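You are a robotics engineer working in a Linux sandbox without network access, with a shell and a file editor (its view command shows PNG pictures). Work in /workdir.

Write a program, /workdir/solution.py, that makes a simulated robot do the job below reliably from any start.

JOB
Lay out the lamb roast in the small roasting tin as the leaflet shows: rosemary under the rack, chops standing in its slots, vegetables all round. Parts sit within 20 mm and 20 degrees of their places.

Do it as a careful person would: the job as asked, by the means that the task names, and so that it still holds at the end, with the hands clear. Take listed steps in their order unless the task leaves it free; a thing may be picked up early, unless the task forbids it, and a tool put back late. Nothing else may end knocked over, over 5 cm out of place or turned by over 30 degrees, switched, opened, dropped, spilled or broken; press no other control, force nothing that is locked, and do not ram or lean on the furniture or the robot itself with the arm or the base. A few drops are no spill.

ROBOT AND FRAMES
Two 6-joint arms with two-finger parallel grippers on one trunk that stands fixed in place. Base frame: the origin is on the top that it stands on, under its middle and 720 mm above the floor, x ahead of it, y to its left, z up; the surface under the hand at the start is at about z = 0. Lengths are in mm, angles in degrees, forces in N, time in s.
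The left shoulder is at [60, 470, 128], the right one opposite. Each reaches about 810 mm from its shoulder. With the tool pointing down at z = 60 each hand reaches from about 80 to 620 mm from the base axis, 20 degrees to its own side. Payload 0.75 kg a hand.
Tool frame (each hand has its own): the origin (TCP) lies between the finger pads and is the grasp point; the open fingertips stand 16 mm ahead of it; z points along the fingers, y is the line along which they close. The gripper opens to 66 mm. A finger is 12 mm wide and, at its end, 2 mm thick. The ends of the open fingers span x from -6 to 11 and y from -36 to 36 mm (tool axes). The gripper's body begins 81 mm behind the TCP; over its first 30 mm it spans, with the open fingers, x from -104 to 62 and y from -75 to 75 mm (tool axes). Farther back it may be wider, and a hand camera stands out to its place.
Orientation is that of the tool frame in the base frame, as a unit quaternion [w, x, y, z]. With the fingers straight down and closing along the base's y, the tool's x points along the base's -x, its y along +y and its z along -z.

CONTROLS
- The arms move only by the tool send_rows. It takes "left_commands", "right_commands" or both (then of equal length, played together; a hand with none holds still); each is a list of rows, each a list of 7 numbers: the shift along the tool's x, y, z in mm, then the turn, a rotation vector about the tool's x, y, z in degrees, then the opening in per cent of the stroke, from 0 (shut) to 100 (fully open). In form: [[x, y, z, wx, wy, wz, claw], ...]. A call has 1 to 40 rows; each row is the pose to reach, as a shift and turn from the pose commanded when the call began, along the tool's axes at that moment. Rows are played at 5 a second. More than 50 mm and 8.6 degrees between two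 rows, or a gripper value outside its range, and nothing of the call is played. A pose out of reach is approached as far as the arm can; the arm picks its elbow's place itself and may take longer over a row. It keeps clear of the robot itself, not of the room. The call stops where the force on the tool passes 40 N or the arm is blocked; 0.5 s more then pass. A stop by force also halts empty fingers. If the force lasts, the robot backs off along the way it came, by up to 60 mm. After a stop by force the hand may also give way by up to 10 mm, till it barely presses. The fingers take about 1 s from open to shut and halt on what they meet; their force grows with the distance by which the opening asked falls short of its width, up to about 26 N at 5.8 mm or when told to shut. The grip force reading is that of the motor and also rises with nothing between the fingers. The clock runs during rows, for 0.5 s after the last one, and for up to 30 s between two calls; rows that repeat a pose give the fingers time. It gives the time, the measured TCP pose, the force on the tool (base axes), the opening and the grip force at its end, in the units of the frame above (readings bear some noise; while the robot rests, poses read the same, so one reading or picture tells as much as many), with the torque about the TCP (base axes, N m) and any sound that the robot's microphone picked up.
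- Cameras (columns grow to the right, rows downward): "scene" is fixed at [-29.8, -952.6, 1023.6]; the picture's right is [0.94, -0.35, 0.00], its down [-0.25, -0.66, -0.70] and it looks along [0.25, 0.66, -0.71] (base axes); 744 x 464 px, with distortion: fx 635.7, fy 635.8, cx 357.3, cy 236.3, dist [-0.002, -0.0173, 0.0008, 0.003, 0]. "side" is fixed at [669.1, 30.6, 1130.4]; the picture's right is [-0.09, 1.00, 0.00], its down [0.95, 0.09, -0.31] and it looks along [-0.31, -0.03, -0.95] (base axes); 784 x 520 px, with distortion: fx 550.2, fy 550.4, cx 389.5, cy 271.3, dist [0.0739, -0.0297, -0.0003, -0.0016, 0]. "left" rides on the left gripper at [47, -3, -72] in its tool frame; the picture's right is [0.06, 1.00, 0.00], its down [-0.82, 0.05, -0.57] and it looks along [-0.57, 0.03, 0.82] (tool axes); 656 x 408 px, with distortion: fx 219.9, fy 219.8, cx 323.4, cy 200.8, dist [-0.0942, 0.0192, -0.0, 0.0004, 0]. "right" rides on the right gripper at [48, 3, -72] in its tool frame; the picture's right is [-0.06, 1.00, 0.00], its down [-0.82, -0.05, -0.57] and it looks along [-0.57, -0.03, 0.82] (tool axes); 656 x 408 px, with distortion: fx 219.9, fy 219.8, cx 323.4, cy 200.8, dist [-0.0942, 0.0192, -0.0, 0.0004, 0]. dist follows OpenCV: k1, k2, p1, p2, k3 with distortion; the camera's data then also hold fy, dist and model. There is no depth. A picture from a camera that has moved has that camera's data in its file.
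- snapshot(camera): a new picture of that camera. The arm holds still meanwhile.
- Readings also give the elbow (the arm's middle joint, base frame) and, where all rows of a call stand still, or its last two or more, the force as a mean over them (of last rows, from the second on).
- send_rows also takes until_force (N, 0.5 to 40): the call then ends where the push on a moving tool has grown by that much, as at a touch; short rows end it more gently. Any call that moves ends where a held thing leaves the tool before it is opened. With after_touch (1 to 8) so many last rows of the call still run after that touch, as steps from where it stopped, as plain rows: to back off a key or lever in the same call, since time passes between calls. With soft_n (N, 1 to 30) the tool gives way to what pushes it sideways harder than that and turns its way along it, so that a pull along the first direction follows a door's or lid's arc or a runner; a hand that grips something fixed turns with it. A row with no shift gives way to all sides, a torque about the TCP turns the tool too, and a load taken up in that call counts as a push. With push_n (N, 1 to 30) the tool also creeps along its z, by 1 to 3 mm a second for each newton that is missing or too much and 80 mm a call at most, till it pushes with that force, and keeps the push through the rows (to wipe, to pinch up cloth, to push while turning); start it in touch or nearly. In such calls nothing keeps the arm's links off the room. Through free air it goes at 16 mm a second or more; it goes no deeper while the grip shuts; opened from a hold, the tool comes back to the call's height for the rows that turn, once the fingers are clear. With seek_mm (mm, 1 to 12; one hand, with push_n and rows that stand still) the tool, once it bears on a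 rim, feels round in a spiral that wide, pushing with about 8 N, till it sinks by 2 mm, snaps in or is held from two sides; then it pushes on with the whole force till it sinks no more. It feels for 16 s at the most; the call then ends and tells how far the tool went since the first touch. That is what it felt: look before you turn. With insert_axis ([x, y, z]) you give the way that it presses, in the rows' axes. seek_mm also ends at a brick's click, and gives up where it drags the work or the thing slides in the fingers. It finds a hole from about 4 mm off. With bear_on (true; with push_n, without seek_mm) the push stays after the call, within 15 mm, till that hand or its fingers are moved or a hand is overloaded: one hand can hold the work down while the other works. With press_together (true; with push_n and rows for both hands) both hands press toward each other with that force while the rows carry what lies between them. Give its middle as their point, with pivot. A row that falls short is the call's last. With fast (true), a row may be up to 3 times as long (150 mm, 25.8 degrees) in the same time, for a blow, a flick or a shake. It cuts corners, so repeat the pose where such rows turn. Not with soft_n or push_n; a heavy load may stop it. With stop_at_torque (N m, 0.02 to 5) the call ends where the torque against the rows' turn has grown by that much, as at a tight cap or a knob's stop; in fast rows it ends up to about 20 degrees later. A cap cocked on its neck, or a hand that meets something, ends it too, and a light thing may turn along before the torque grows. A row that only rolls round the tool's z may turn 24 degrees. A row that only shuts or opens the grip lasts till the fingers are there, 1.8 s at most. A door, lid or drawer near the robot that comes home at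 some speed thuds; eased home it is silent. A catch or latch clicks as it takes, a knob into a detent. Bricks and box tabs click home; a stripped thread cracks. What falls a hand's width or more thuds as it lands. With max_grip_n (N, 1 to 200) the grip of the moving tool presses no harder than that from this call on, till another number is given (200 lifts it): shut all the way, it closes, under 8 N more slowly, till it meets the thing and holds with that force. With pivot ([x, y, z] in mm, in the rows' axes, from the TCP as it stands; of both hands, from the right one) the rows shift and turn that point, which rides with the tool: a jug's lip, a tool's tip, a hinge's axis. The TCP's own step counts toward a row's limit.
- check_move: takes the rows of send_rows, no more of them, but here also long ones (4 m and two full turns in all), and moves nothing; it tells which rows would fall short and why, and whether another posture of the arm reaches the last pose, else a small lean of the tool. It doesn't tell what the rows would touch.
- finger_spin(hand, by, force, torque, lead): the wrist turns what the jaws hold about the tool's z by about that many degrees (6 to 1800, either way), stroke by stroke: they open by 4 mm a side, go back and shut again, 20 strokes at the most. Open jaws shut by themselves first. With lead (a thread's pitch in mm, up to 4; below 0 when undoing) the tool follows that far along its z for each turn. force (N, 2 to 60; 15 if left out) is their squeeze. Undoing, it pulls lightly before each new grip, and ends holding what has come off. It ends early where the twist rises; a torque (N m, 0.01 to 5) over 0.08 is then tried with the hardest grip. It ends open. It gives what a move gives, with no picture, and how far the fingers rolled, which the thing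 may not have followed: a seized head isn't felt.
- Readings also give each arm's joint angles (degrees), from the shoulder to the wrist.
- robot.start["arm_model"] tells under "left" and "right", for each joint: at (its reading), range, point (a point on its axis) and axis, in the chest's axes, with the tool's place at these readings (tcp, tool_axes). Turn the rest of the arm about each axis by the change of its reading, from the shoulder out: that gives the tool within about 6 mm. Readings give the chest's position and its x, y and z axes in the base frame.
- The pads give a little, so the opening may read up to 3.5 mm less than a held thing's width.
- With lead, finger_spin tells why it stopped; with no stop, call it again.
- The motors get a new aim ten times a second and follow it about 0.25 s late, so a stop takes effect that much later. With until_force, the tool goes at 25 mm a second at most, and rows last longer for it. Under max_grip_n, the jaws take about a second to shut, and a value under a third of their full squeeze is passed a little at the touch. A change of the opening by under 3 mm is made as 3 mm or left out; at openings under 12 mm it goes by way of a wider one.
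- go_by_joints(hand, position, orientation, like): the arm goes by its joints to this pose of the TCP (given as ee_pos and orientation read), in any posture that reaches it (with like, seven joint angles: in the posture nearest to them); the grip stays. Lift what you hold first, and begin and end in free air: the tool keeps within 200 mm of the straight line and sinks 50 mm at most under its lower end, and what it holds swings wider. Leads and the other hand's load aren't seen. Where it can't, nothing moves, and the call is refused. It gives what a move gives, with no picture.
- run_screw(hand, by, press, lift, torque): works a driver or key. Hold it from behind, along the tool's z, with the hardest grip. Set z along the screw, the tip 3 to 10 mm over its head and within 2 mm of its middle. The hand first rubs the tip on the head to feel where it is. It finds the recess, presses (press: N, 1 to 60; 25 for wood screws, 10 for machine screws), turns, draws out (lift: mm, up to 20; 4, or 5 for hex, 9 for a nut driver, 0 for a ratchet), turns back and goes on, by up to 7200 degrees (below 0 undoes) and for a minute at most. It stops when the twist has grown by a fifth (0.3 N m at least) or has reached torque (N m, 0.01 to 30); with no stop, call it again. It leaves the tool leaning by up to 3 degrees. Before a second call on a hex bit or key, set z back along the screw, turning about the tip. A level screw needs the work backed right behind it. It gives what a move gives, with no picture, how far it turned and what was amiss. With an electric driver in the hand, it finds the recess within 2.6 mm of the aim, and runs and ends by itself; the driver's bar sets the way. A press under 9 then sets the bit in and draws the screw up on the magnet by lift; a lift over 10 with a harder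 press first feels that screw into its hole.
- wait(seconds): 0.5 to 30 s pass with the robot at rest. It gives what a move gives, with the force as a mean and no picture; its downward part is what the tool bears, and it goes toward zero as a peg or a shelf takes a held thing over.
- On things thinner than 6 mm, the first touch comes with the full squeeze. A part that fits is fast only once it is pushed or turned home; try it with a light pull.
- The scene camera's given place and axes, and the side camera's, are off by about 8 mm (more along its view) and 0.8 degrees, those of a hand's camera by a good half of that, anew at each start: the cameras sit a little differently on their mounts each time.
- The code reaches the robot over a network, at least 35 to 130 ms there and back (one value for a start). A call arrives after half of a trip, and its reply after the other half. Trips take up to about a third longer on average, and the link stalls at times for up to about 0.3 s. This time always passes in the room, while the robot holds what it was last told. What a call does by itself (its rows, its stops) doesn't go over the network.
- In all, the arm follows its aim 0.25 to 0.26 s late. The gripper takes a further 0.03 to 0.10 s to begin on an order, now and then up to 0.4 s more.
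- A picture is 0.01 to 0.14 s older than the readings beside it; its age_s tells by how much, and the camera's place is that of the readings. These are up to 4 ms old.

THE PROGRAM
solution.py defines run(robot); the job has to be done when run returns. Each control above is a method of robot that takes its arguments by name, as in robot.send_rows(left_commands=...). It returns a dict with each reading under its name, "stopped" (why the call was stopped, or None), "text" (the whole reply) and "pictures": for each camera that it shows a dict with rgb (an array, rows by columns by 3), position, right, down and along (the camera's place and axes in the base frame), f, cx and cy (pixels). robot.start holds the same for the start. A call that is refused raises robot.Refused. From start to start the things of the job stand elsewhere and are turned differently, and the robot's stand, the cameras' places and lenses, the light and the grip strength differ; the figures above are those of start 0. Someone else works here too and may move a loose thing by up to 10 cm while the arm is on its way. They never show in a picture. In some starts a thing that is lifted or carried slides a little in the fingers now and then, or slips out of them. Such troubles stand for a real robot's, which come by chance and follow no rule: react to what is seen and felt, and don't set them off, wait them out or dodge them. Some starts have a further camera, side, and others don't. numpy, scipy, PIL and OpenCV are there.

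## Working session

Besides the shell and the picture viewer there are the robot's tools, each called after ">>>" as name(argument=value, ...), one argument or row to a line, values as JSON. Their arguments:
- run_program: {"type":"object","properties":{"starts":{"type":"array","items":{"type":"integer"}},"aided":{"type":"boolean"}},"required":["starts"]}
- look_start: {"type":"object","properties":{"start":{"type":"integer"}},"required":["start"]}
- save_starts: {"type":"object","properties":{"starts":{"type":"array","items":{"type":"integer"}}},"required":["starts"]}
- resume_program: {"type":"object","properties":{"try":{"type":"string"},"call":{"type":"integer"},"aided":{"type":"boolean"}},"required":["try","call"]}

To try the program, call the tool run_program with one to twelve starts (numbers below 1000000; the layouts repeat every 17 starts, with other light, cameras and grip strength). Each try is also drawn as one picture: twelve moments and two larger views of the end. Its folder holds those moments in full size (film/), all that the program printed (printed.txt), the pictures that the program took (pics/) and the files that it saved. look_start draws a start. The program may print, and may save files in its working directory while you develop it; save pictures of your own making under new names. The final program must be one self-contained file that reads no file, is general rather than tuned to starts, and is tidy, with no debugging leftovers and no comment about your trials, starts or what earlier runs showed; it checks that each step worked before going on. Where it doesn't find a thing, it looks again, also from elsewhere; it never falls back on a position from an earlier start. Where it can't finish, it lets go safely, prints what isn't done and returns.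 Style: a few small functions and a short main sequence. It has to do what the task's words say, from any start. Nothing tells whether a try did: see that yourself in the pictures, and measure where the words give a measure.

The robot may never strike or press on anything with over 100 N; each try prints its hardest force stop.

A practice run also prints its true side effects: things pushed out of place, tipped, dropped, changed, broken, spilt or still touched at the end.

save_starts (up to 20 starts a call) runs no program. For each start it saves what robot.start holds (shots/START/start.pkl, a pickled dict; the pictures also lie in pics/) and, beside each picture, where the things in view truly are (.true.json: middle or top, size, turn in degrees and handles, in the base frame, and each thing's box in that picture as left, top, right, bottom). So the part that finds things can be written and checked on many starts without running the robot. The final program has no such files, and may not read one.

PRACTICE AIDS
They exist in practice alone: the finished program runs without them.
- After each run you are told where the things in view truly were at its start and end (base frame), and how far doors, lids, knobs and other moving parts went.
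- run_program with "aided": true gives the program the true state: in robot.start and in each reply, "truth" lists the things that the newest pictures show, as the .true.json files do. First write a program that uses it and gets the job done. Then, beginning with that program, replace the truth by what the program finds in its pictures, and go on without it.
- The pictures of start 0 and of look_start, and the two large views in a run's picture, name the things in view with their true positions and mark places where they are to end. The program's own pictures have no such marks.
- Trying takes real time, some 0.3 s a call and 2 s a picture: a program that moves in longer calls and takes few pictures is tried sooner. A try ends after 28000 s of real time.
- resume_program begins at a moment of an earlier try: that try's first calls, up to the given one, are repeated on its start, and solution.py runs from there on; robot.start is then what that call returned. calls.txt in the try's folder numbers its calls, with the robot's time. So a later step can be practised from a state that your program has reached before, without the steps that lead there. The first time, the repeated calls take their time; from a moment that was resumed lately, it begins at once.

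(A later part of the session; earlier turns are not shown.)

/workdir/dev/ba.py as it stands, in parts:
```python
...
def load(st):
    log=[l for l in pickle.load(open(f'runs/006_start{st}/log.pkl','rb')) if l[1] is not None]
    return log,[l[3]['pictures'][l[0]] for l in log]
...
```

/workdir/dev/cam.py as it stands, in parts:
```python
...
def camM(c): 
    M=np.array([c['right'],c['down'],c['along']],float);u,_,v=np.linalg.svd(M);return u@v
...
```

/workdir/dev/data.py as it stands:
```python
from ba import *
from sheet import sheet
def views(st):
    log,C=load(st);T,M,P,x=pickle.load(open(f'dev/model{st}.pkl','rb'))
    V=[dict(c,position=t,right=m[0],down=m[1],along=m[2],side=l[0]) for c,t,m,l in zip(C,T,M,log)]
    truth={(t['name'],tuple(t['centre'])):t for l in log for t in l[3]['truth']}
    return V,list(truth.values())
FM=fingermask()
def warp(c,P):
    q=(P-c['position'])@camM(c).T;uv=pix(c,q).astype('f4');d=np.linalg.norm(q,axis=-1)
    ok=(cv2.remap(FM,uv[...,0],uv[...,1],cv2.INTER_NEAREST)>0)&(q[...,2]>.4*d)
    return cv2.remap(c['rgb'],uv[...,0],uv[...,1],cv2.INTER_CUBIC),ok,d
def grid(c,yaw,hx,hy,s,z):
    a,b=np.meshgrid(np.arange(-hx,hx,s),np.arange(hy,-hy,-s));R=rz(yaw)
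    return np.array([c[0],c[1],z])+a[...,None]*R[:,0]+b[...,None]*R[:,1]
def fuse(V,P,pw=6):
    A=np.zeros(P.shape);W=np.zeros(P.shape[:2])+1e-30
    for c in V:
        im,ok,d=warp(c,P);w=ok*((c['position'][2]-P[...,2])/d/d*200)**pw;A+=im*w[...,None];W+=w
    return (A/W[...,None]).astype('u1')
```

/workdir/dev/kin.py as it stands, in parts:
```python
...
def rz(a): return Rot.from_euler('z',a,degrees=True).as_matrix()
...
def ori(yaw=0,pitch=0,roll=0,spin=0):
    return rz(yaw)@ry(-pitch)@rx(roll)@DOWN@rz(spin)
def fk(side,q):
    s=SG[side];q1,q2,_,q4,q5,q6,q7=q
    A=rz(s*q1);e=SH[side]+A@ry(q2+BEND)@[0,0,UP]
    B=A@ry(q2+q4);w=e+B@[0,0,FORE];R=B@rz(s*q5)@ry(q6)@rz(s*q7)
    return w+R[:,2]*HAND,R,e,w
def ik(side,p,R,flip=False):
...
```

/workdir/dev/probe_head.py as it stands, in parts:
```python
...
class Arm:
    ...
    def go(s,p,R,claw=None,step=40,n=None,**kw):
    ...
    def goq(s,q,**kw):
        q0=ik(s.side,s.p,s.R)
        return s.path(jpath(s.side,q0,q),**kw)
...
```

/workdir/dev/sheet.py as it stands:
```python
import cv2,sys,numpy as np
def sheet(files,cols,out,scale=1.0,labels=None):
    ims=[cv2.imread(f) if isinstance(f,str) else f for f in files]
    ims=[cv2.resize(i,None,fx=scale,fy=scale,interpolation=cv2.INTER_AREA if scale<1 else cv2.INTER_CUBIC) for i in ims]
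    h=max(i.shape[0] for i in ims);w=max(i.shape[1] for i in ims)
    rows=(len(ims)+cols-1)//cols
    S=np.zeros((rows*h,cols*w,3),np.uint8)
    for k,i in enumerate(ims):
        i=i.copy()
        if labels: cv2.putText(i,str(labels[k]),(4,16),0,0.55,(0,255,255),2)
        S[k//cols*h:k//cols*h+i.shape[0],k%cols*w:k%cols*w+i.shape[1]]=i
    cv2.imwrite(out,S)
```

View /workdir/view/a.png

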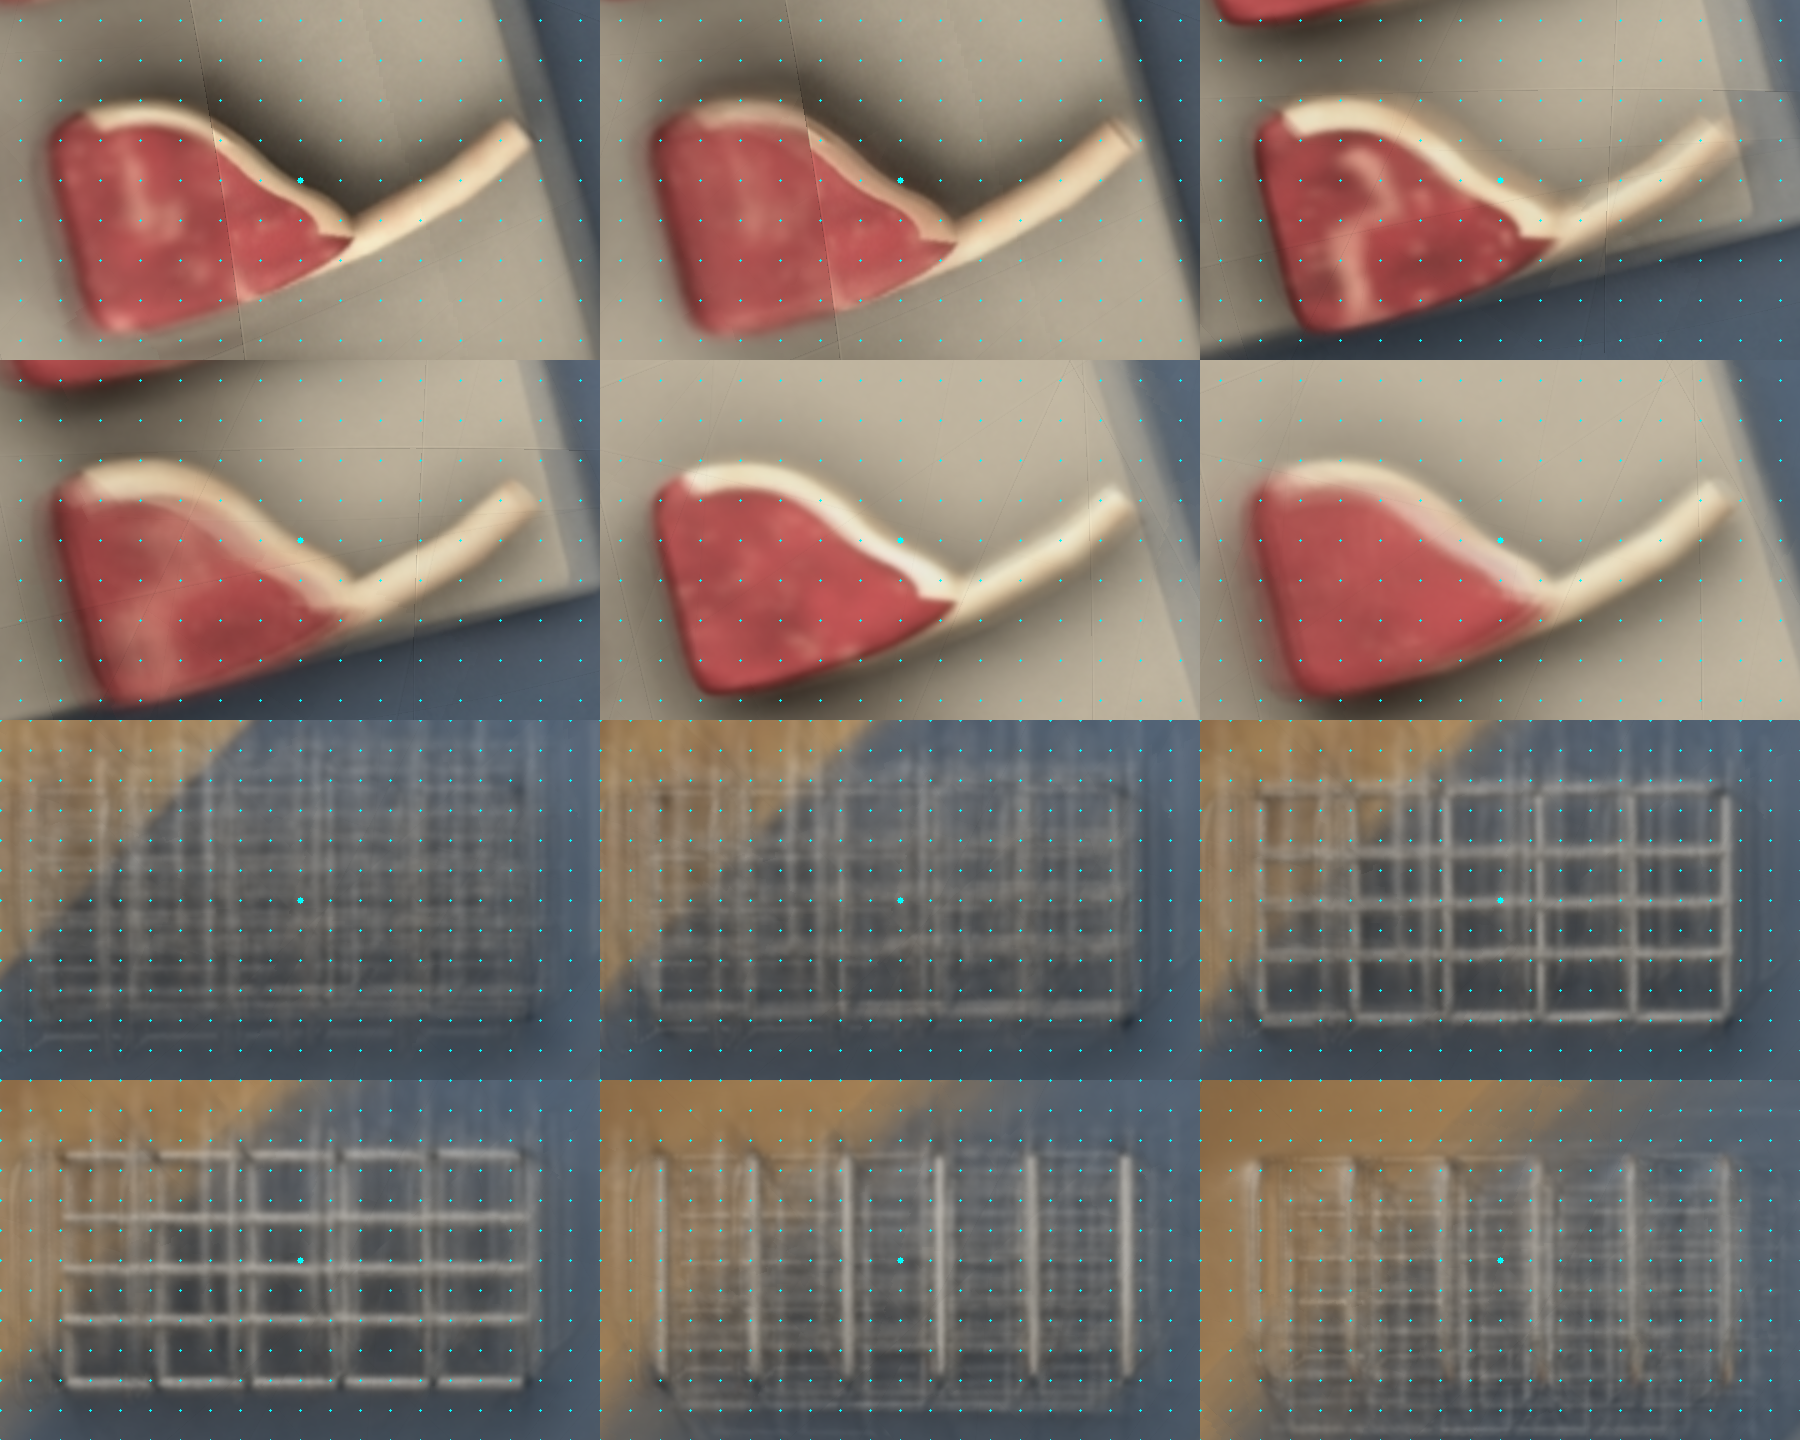

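View /workdir/view/b.png

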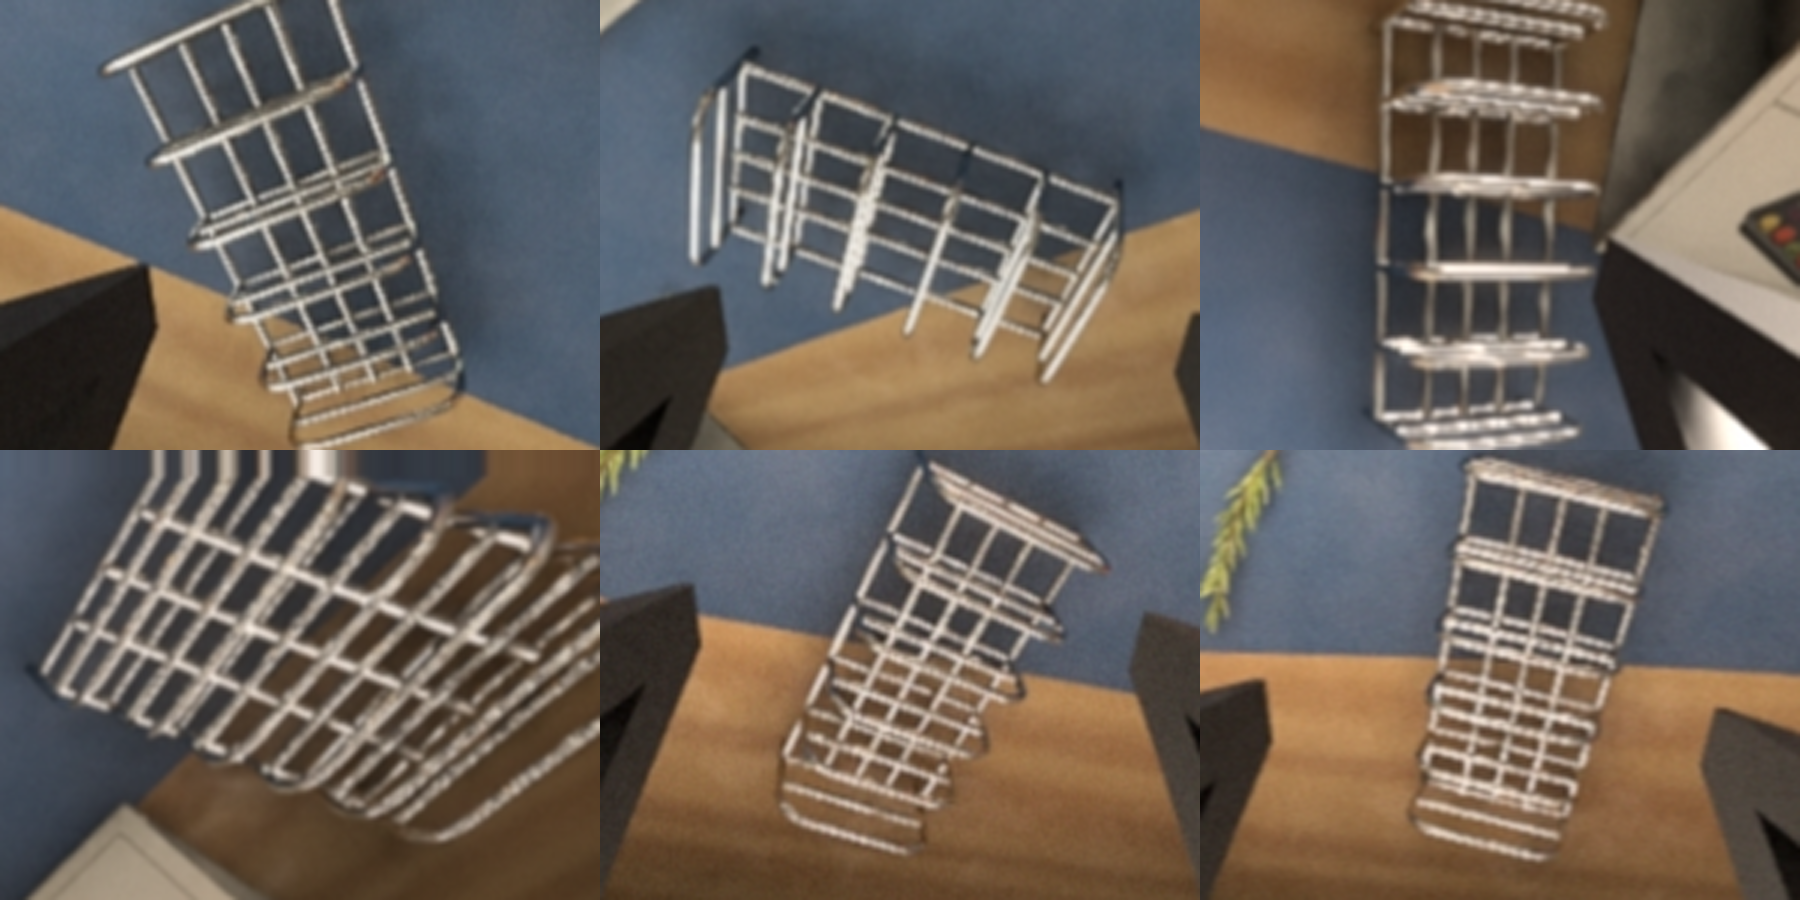

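```bash
cd /workdir
cat dev/kin.py dev/probe_head.py > solution.py; cat >> solution.py <<'E'
def run(robot):
    import io,contextlib
    L=Arm(robot,'left');R=Arm(robot,'right');log=[]
    with contextlib.redirect_stdout(io.StringIO()):
        R.goq(ik('right',[300,-330,320],ori()))
        L.goq(ik('left',[280,110,200],ori()))
        R.goq(ik('right',[280,-140,270],ori(90,60)))
        for claw in (100,15):
          for spin in (0,90,180,270):
            L.goq(ik('left',[280,110,200],ori(0,0,0,spin-90)) ,claw=claw);L.go(L.p,L.R,n=3)
            o=robot.snapshot(camera='right');log.append((L.out,o,robot.snapshot(camera='left') if spin==0 else None))
        R.goq(ik('right',[300,-330,320],ori()))
        L.goq(ik('left',[280,110,200],ori()))
    for tgt,Rt in (([90,0,200],ori()),([150,0,110],ori(0,60)),([60,60,300],ori()),([130,30,100],ori())):
        d=L.R.T@(np.array(tgt)-L.p);w=Rot.from_matrix(L.R.T@Rt).as_rotvec(degrees=True)
        o=robot.check_move(left_commands=[[*map(float,d*k/10),*map(float,w*k/10),100] for k in range(1,11)]);print(tgt,o['text'][:500])
    L.go([280,60,90],ori(),claw=0)
    o=L.go([280,60,0],ori(),until_force=6);print(o['text'][:250])
    o=robot.send_rows(left_commands=[[0,0,0,0,0,0,0]]*3);print(o['left_ee_pos'],o['left_force'])
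    o=robot.send_rows(left_commands=[[0,0,-40,0,0,0,0]]*3);print(o['left_ee_pos'],o['left_force'])
    o=robot.send_rows(left_commands=[[0,0,20,0,0,0,0]]*3);print(o['left_ee_pos'],o['left_force'])
    for k in range(12):
        o=robot.send_rows(left_commands=[[0,0,2.5,0,0,0,0]]*2);print(o['left_ee_pos'],o['left_force'])
    robot.send_rows(left_commands=[[0,0,-40,0,0,0,0]])
    pickle.dump(log,open('log.pkl','wb'))
E

```

```text
(no output)
```

>>> run_program(
  starts=[9],
)

```text
start 9: the program ran to its end; ended at 80 s after 53 calls; force stops 0; side effects: none; picture: runs/007_start9/film.png
truly, at the start (base frame, mm): small roasting tin middle [280.0, 26.0, 23.0], turned 8.0 degrees; long rosemary sprig middle [550.0, 160.0, 5.0], turned 99.0 degrees; long rosemary sprig middle [403.0, 310.0, 17.0], turned -90.0 degrees; wire chop rack middle [541.0, 370.0, 29.0], turned -135.0 degrees; lamb chop middle [206.0, 461.0, 23.0], turned -13.0 degrees; lamb chop middle [296.0, 463.0, 23.0], turned -15.0 degrees; lamb chop middle [382.0, 461.0, 23.0], turned -12.0 degrees; lamb chop middle [205.0, 310.0, 23.0], turned 167.0 degrees; lamb chop middle [282.0, 310.0, 23.0], turned 164.0 degrees; potato round middle [176.0, -215.0, 12.0], turned -74.0 degrees; potato round middle [330.0, -297.0, 24.0], turned 18.0 degrees; potato round middle [572.0, -360.0, 12.0], turned -2.0 degrees; potato round middle [533.0, -68.0, 12.0], turned -149.0 degrees; tomato half middle [371.0, -373.0, 26.0], turned 39.0 degrees; tomato half middle [335.0, -487.0, 14.0], turned -26.0 degrees; tomato half middle [500.0, -297.0, 26.0], turned -3.0 degrees
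truly, at the end (base frame, mm): small roasting tin middle [280.0, 26.0, 23.0], turned 8.0 degrees; long rosemary sprig middle [550.0, 160.0, 5.0], turned 99.0 degrees; long rosemary sprig middle [403.0, 310.0, 17.0], turned -90.0 degrees; wire chop rack middle [541.0, 370.0, 29.0], turned -135.0 degrees; lamb chop middle [206.0, 461.0, 23.0], turned -13.0 degrees; lamb chop middle [296.0, 463.0, 23.0], turned -15.0 degrees; lamb chop middle [382.0, 461.0, 23.0], turned -12.0 degrees; lamb chop middle [205.0, 310.0, 23.0], turned 167.0 degrees; lamb chop middle [282.0, 310.0, 23.0], turned 164.0 degrees; potato round middle [176.0, -215.0, 12.0], turned -74.0 degrees; potato round middle [330.0, -297.0, 24.0], turned 18.0 degrees; potato round middle [572.0, -360.0, 12.0], turned -2.0 degrees; potato round middle [533.0, -68.0, 12.0], turned -149.0 degrees; tomato half middle [371.0, -373.0, 26.0], turned 39.0 degrees; tomato half middle [335.0, -487.0, 14.0], turned -26.0 degrees; tomato half middle [500.0, -297.0, 26.0], turned -3.0 degrees
[90, 0, 200] every row is in reach
[150, 0, 110] left hand would fall short: row 10 (row 10: the arm would meet the robot's body; short by 20.0 mm and 6.0 degrees; no clear posture reaches the last pose from here; it does with the tool turned by [-7.0, 0.0, -13.0] degrees about the base axes)
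[60, 60, 300] every row is in reach
[130, 30, 100] every row is in reach
left [280  60  90] err [2.  0.7 6.8] [-0.6 -0.3  0.2] F [1.4, -2.1, 3.1] gap 0.0 None 59.3 0.84
left [280  60   0] err [ 2.8 -1.1 18.3] [-0.7 -0.5  0.2] F [0.3, -0.7, -0.4] gap 0.0 stopped in row 3 (left hand): the force on the tool changed by as much as was asked; the commanded pose now lies on the row's line, as far along as the tool got 63.5 2.48
clock: 63.5
left_ee_pos: [282.8, 58.9, 18.3]
left_orientation: [0.004, -0.002, 1.0, -0.006]
left_force: [0.3, -0.7, -0.4]
left_ft_torque: [-0.23, -0.1, 0.03]
left_finger_gap: 0.0
left_grasp_force: 23.2
left_joint angles: [61.6, 29.6, 0.0, 88.5, 0.0, 
[281.9, 60.5, 18.7] [-1.6, 2.5, -0.4]
[279.2, 61.8, 47.5] [-0.6, 0.2, -5.0]
[281.2, 57.9, 43.2] [-1.2, 2.5, 0.8]
[281.3, 57.9, 41.3] [0.3, 0.5, 2.4]
[281.4, 57.5, 39.8] [0.3, -0.4, 3.9]
[281.9, 56.7, 36.9] [0.4, -1.3, 3.7]
[281.9, 56.8, 34.5] [0.4, -1.5, 4.1]
[281.6, 57.6, 31.6] [0.8, -0.8, 3.0]
[281.3, 57.9, 29.2] [0.5, -0.4, 2.5]
[281.2, 58.2, 26.8] [0.7, -1.3, 3.8]
[281.2, 58.4, 23.3] [1.2, -0.6, 3.2]
[281.4, 57.9, 20.8] [0.8, -1.3, 2.4]
[281.1, 58.1, 18.6] [-0.2, -1.9, 2.9]
[281.1, 58.1, 18.3] [-2.2, 2.0, 9.9]
[281.1, 58.1, 18.3] [-3.9, 6.9, 13.8]
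```

```bash
cd /workdir/dev
cat > hand.py <<'E'
from data import *
x=pickle.load(open('dev/model9.pkl','rb'))[3].reshape(2,-1)[:,:12];X=dict(left=x[0],right=x[1])
def true(side,o):
    q=np.array(o[side+'_joint angles']);q[[0,1,3,4,5,6]]+=X[side][:6];return fk(side,q)[:2]
def cam(side,o,c):
    p0,R0=fk(side,o[side+'_joint angles'])[:2];p,R=true(side,o);y=X[side]
    M=camM(c)@R0@Rot.from_rotvec(np.radians(y[9:])).as_matrix().T@R.T
    return dict(c,position=p+R@(R0.T@(c['position']-p0)+y[6:9]),right=M[0],down=M[1],along=M[2])
if __name__=='__main__':
  log=pickle.load(open('runs/007_start9/log.pkl','rb'));ims=[]
  for k in (0,1,2,3,4,5):
    o,s,_=log[k];c=cam('right',o,s['pictures']['right']);p,R=true('left',o)
    d=R.T@(c['position']-p);ax=1 if abs(d[0])>abs(d[1]) else 0;print(k,d,o['left_finger_gap'])
    s_=.4;a,b=np.meshgrid(np.arange(-120,120,s_),np.arange(-200,30,s_))
    im=warp(c,p+a[...,None]*R[:,ax]+b[...,None]*R[:,2])[0][...,::-1]
    im=np.ascontiguousarray(((im/255.)**.6*255).astype('u1'))
    for u in range(-120,120,10):
        for v in range(-200,30,10): cv2.circle(im,(int((u+120)/s_),int((v+200)/s_)),3 if u==v==0 else 1,(0,255,255) if u%50==0 and v%50==0 else (255,0,255),-1)
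    ims.append(im)
  sheet(ims,3,'../view/a.png',1,['0','1','2','3','4','5'])
E
python3 hand.py
```

```text
0 [338.82  32.37 -54.65] 66.0
1 [  35.85 -339.18  -54.91] 66.0
2 [-339.54  -34.56  -53.16] 66.0
3 [-36.11 339.2  -52.85] 66.0
4 [339.78  30.92 -51.13] 9.6
5 [  34.57 -339.42  -51.23] 9.6
```

View /workdir/view/a.png

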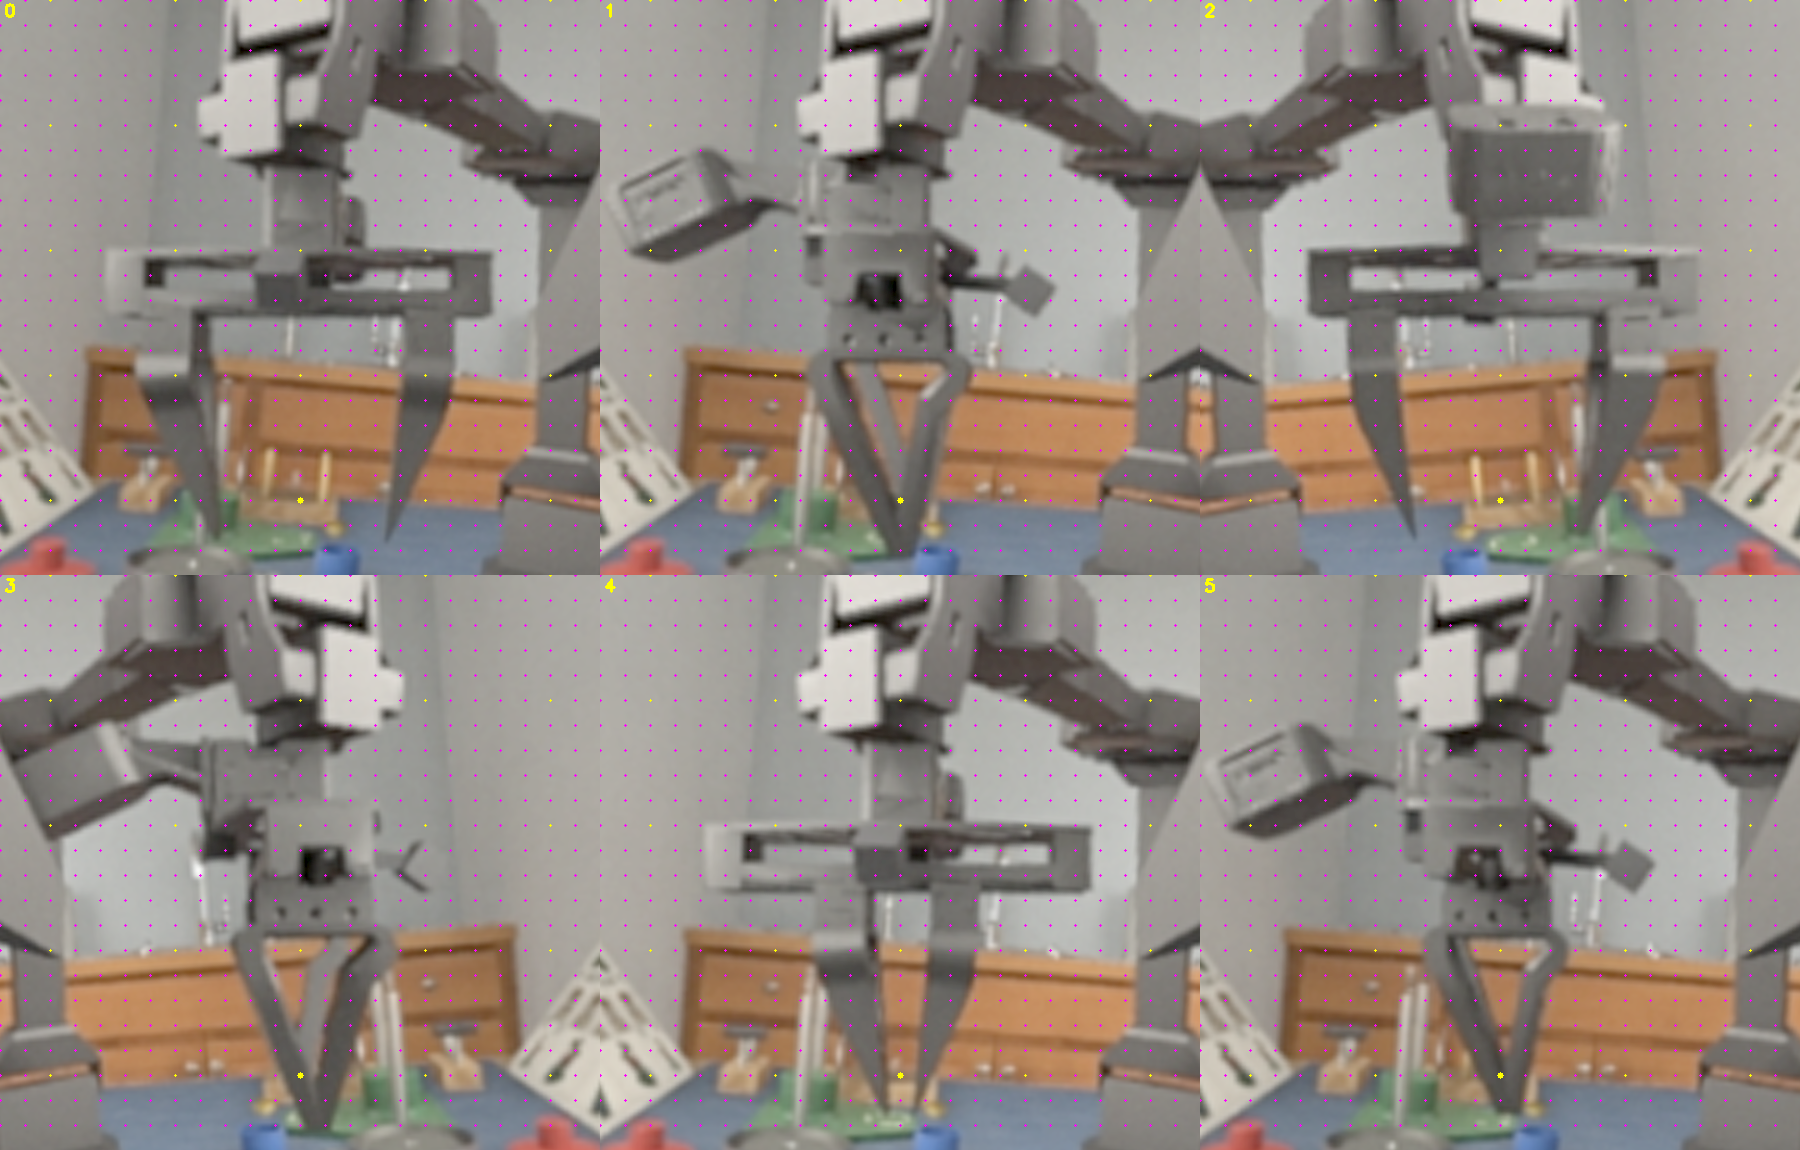

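```bash
cd /workdir/dev
python3 -c "
from data import *
import json
c=json.load(open('../shots/16/pics/000_scene.json'));c['position']=np.array(c['position'])
im=cv2.imread('../shots/16/pics/000_scene.png');a=cv2.resize(im[0:160,420:660],None,fx=2.5,fy=2.5,interpolation=cv2.INTER_CUBIC)
ims=[a]
V,T=views(9)
def ticks(im,s):
    im=im[...,::-1].copy();h,w=im.shape[:2]
    for k in range(-300,301,10):
        for j in range(-300,301,10): cv2.circle(im,(int(w/2+k/s),int(h/2-j/s)),1 if (k or j) else 3,(255,255,0),-1)
    return im
t=[t for t in T if t['name']=='lamb chop'][4]
ims.append(ticks(fuse(V,grid(t['centre'],t['yaw']+104,75,50,.25,34),4),.25))
ims.append(ticks(fuse(V,grid(t['centre'],t['yaw']+104,75,50,.25,27),2),.25))
t=T[0];R=rz(t['yaw'])
for z in (45,3): ims.append(ticks(fuse(V,grid(t['centre']+R@[120,90,0],t['yaw'],75,50,.25,z),2),.25))
t=[t for t in T if 'sprig' in t['name']][1];ims.append(ticks(fuse(V,grid(t['centre'],t['yaw'],75,50,.25,18),6),.25))
for z in (28,30,34): ims.append(ticks(fuse(V,grid((465,-440),0,75,50,.25,z),2),.25) if z==28 else ticks(fuse(V,grid((492,-393),0,75,50,.25,z),1),.25))
sheet(ims,3,'../view/a.png')
# heights of landmarks outside the job zone
for st in (9,12):
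    P=pickle.load(open(f'dev/model{st}.pkl','rb'))[2]
    for nm,m in (('left',(P[:,1]>540)&(P[:,0]<560)&(P[:,0]>130)),('right',(P[:,1]<-560)&(P[:,0]<480)&(P[:,0]>130))):
        Q=P[m];print(st,nm,Q[np.argsort(-Q[:,2])[:7]].round().tolist())
"
```

```text
9 left [[300.0, 582.0, 61.0], [350.0, 571.0, 52.0], [431.0, 574.0, 46.0], [332.0, 639.0, 46.0], [325.0, 607.0, 43.0], [410.0, 651.0, 42.0], [344.0, 677.0, 36.0]]
9 right [[440.0, -680.0, 67.0], [437.0, -682.0, 66.0], [439.0, -676.0, 65.0], [436.0, -681.0, 62.0], [438.0, -642.0, 59.0], [429.0, -679.0, 54.0], [429.0, -703.0, 53.0]]
12 left [[419.0, 692.0, 46.0], [337.0, 576.0, 41.0], [388.0, 766.0, 37.0], [349.0, 616.0, 35.0], [308.0, 563.0, 34.0], [341.0, 628.0, 34.0], [423.0, 609.0, 33.0]]
12 right [[424.0, -722.0, 50.0], [410.0, -719.0, 31.0], [440.0, -561.0, 28.0], [444.0, -734.0, 26.0], [417.0, -754.0, 25.0], [436.0, -593.0, 22.0], [468.0, -756.0, 21.0]]
```

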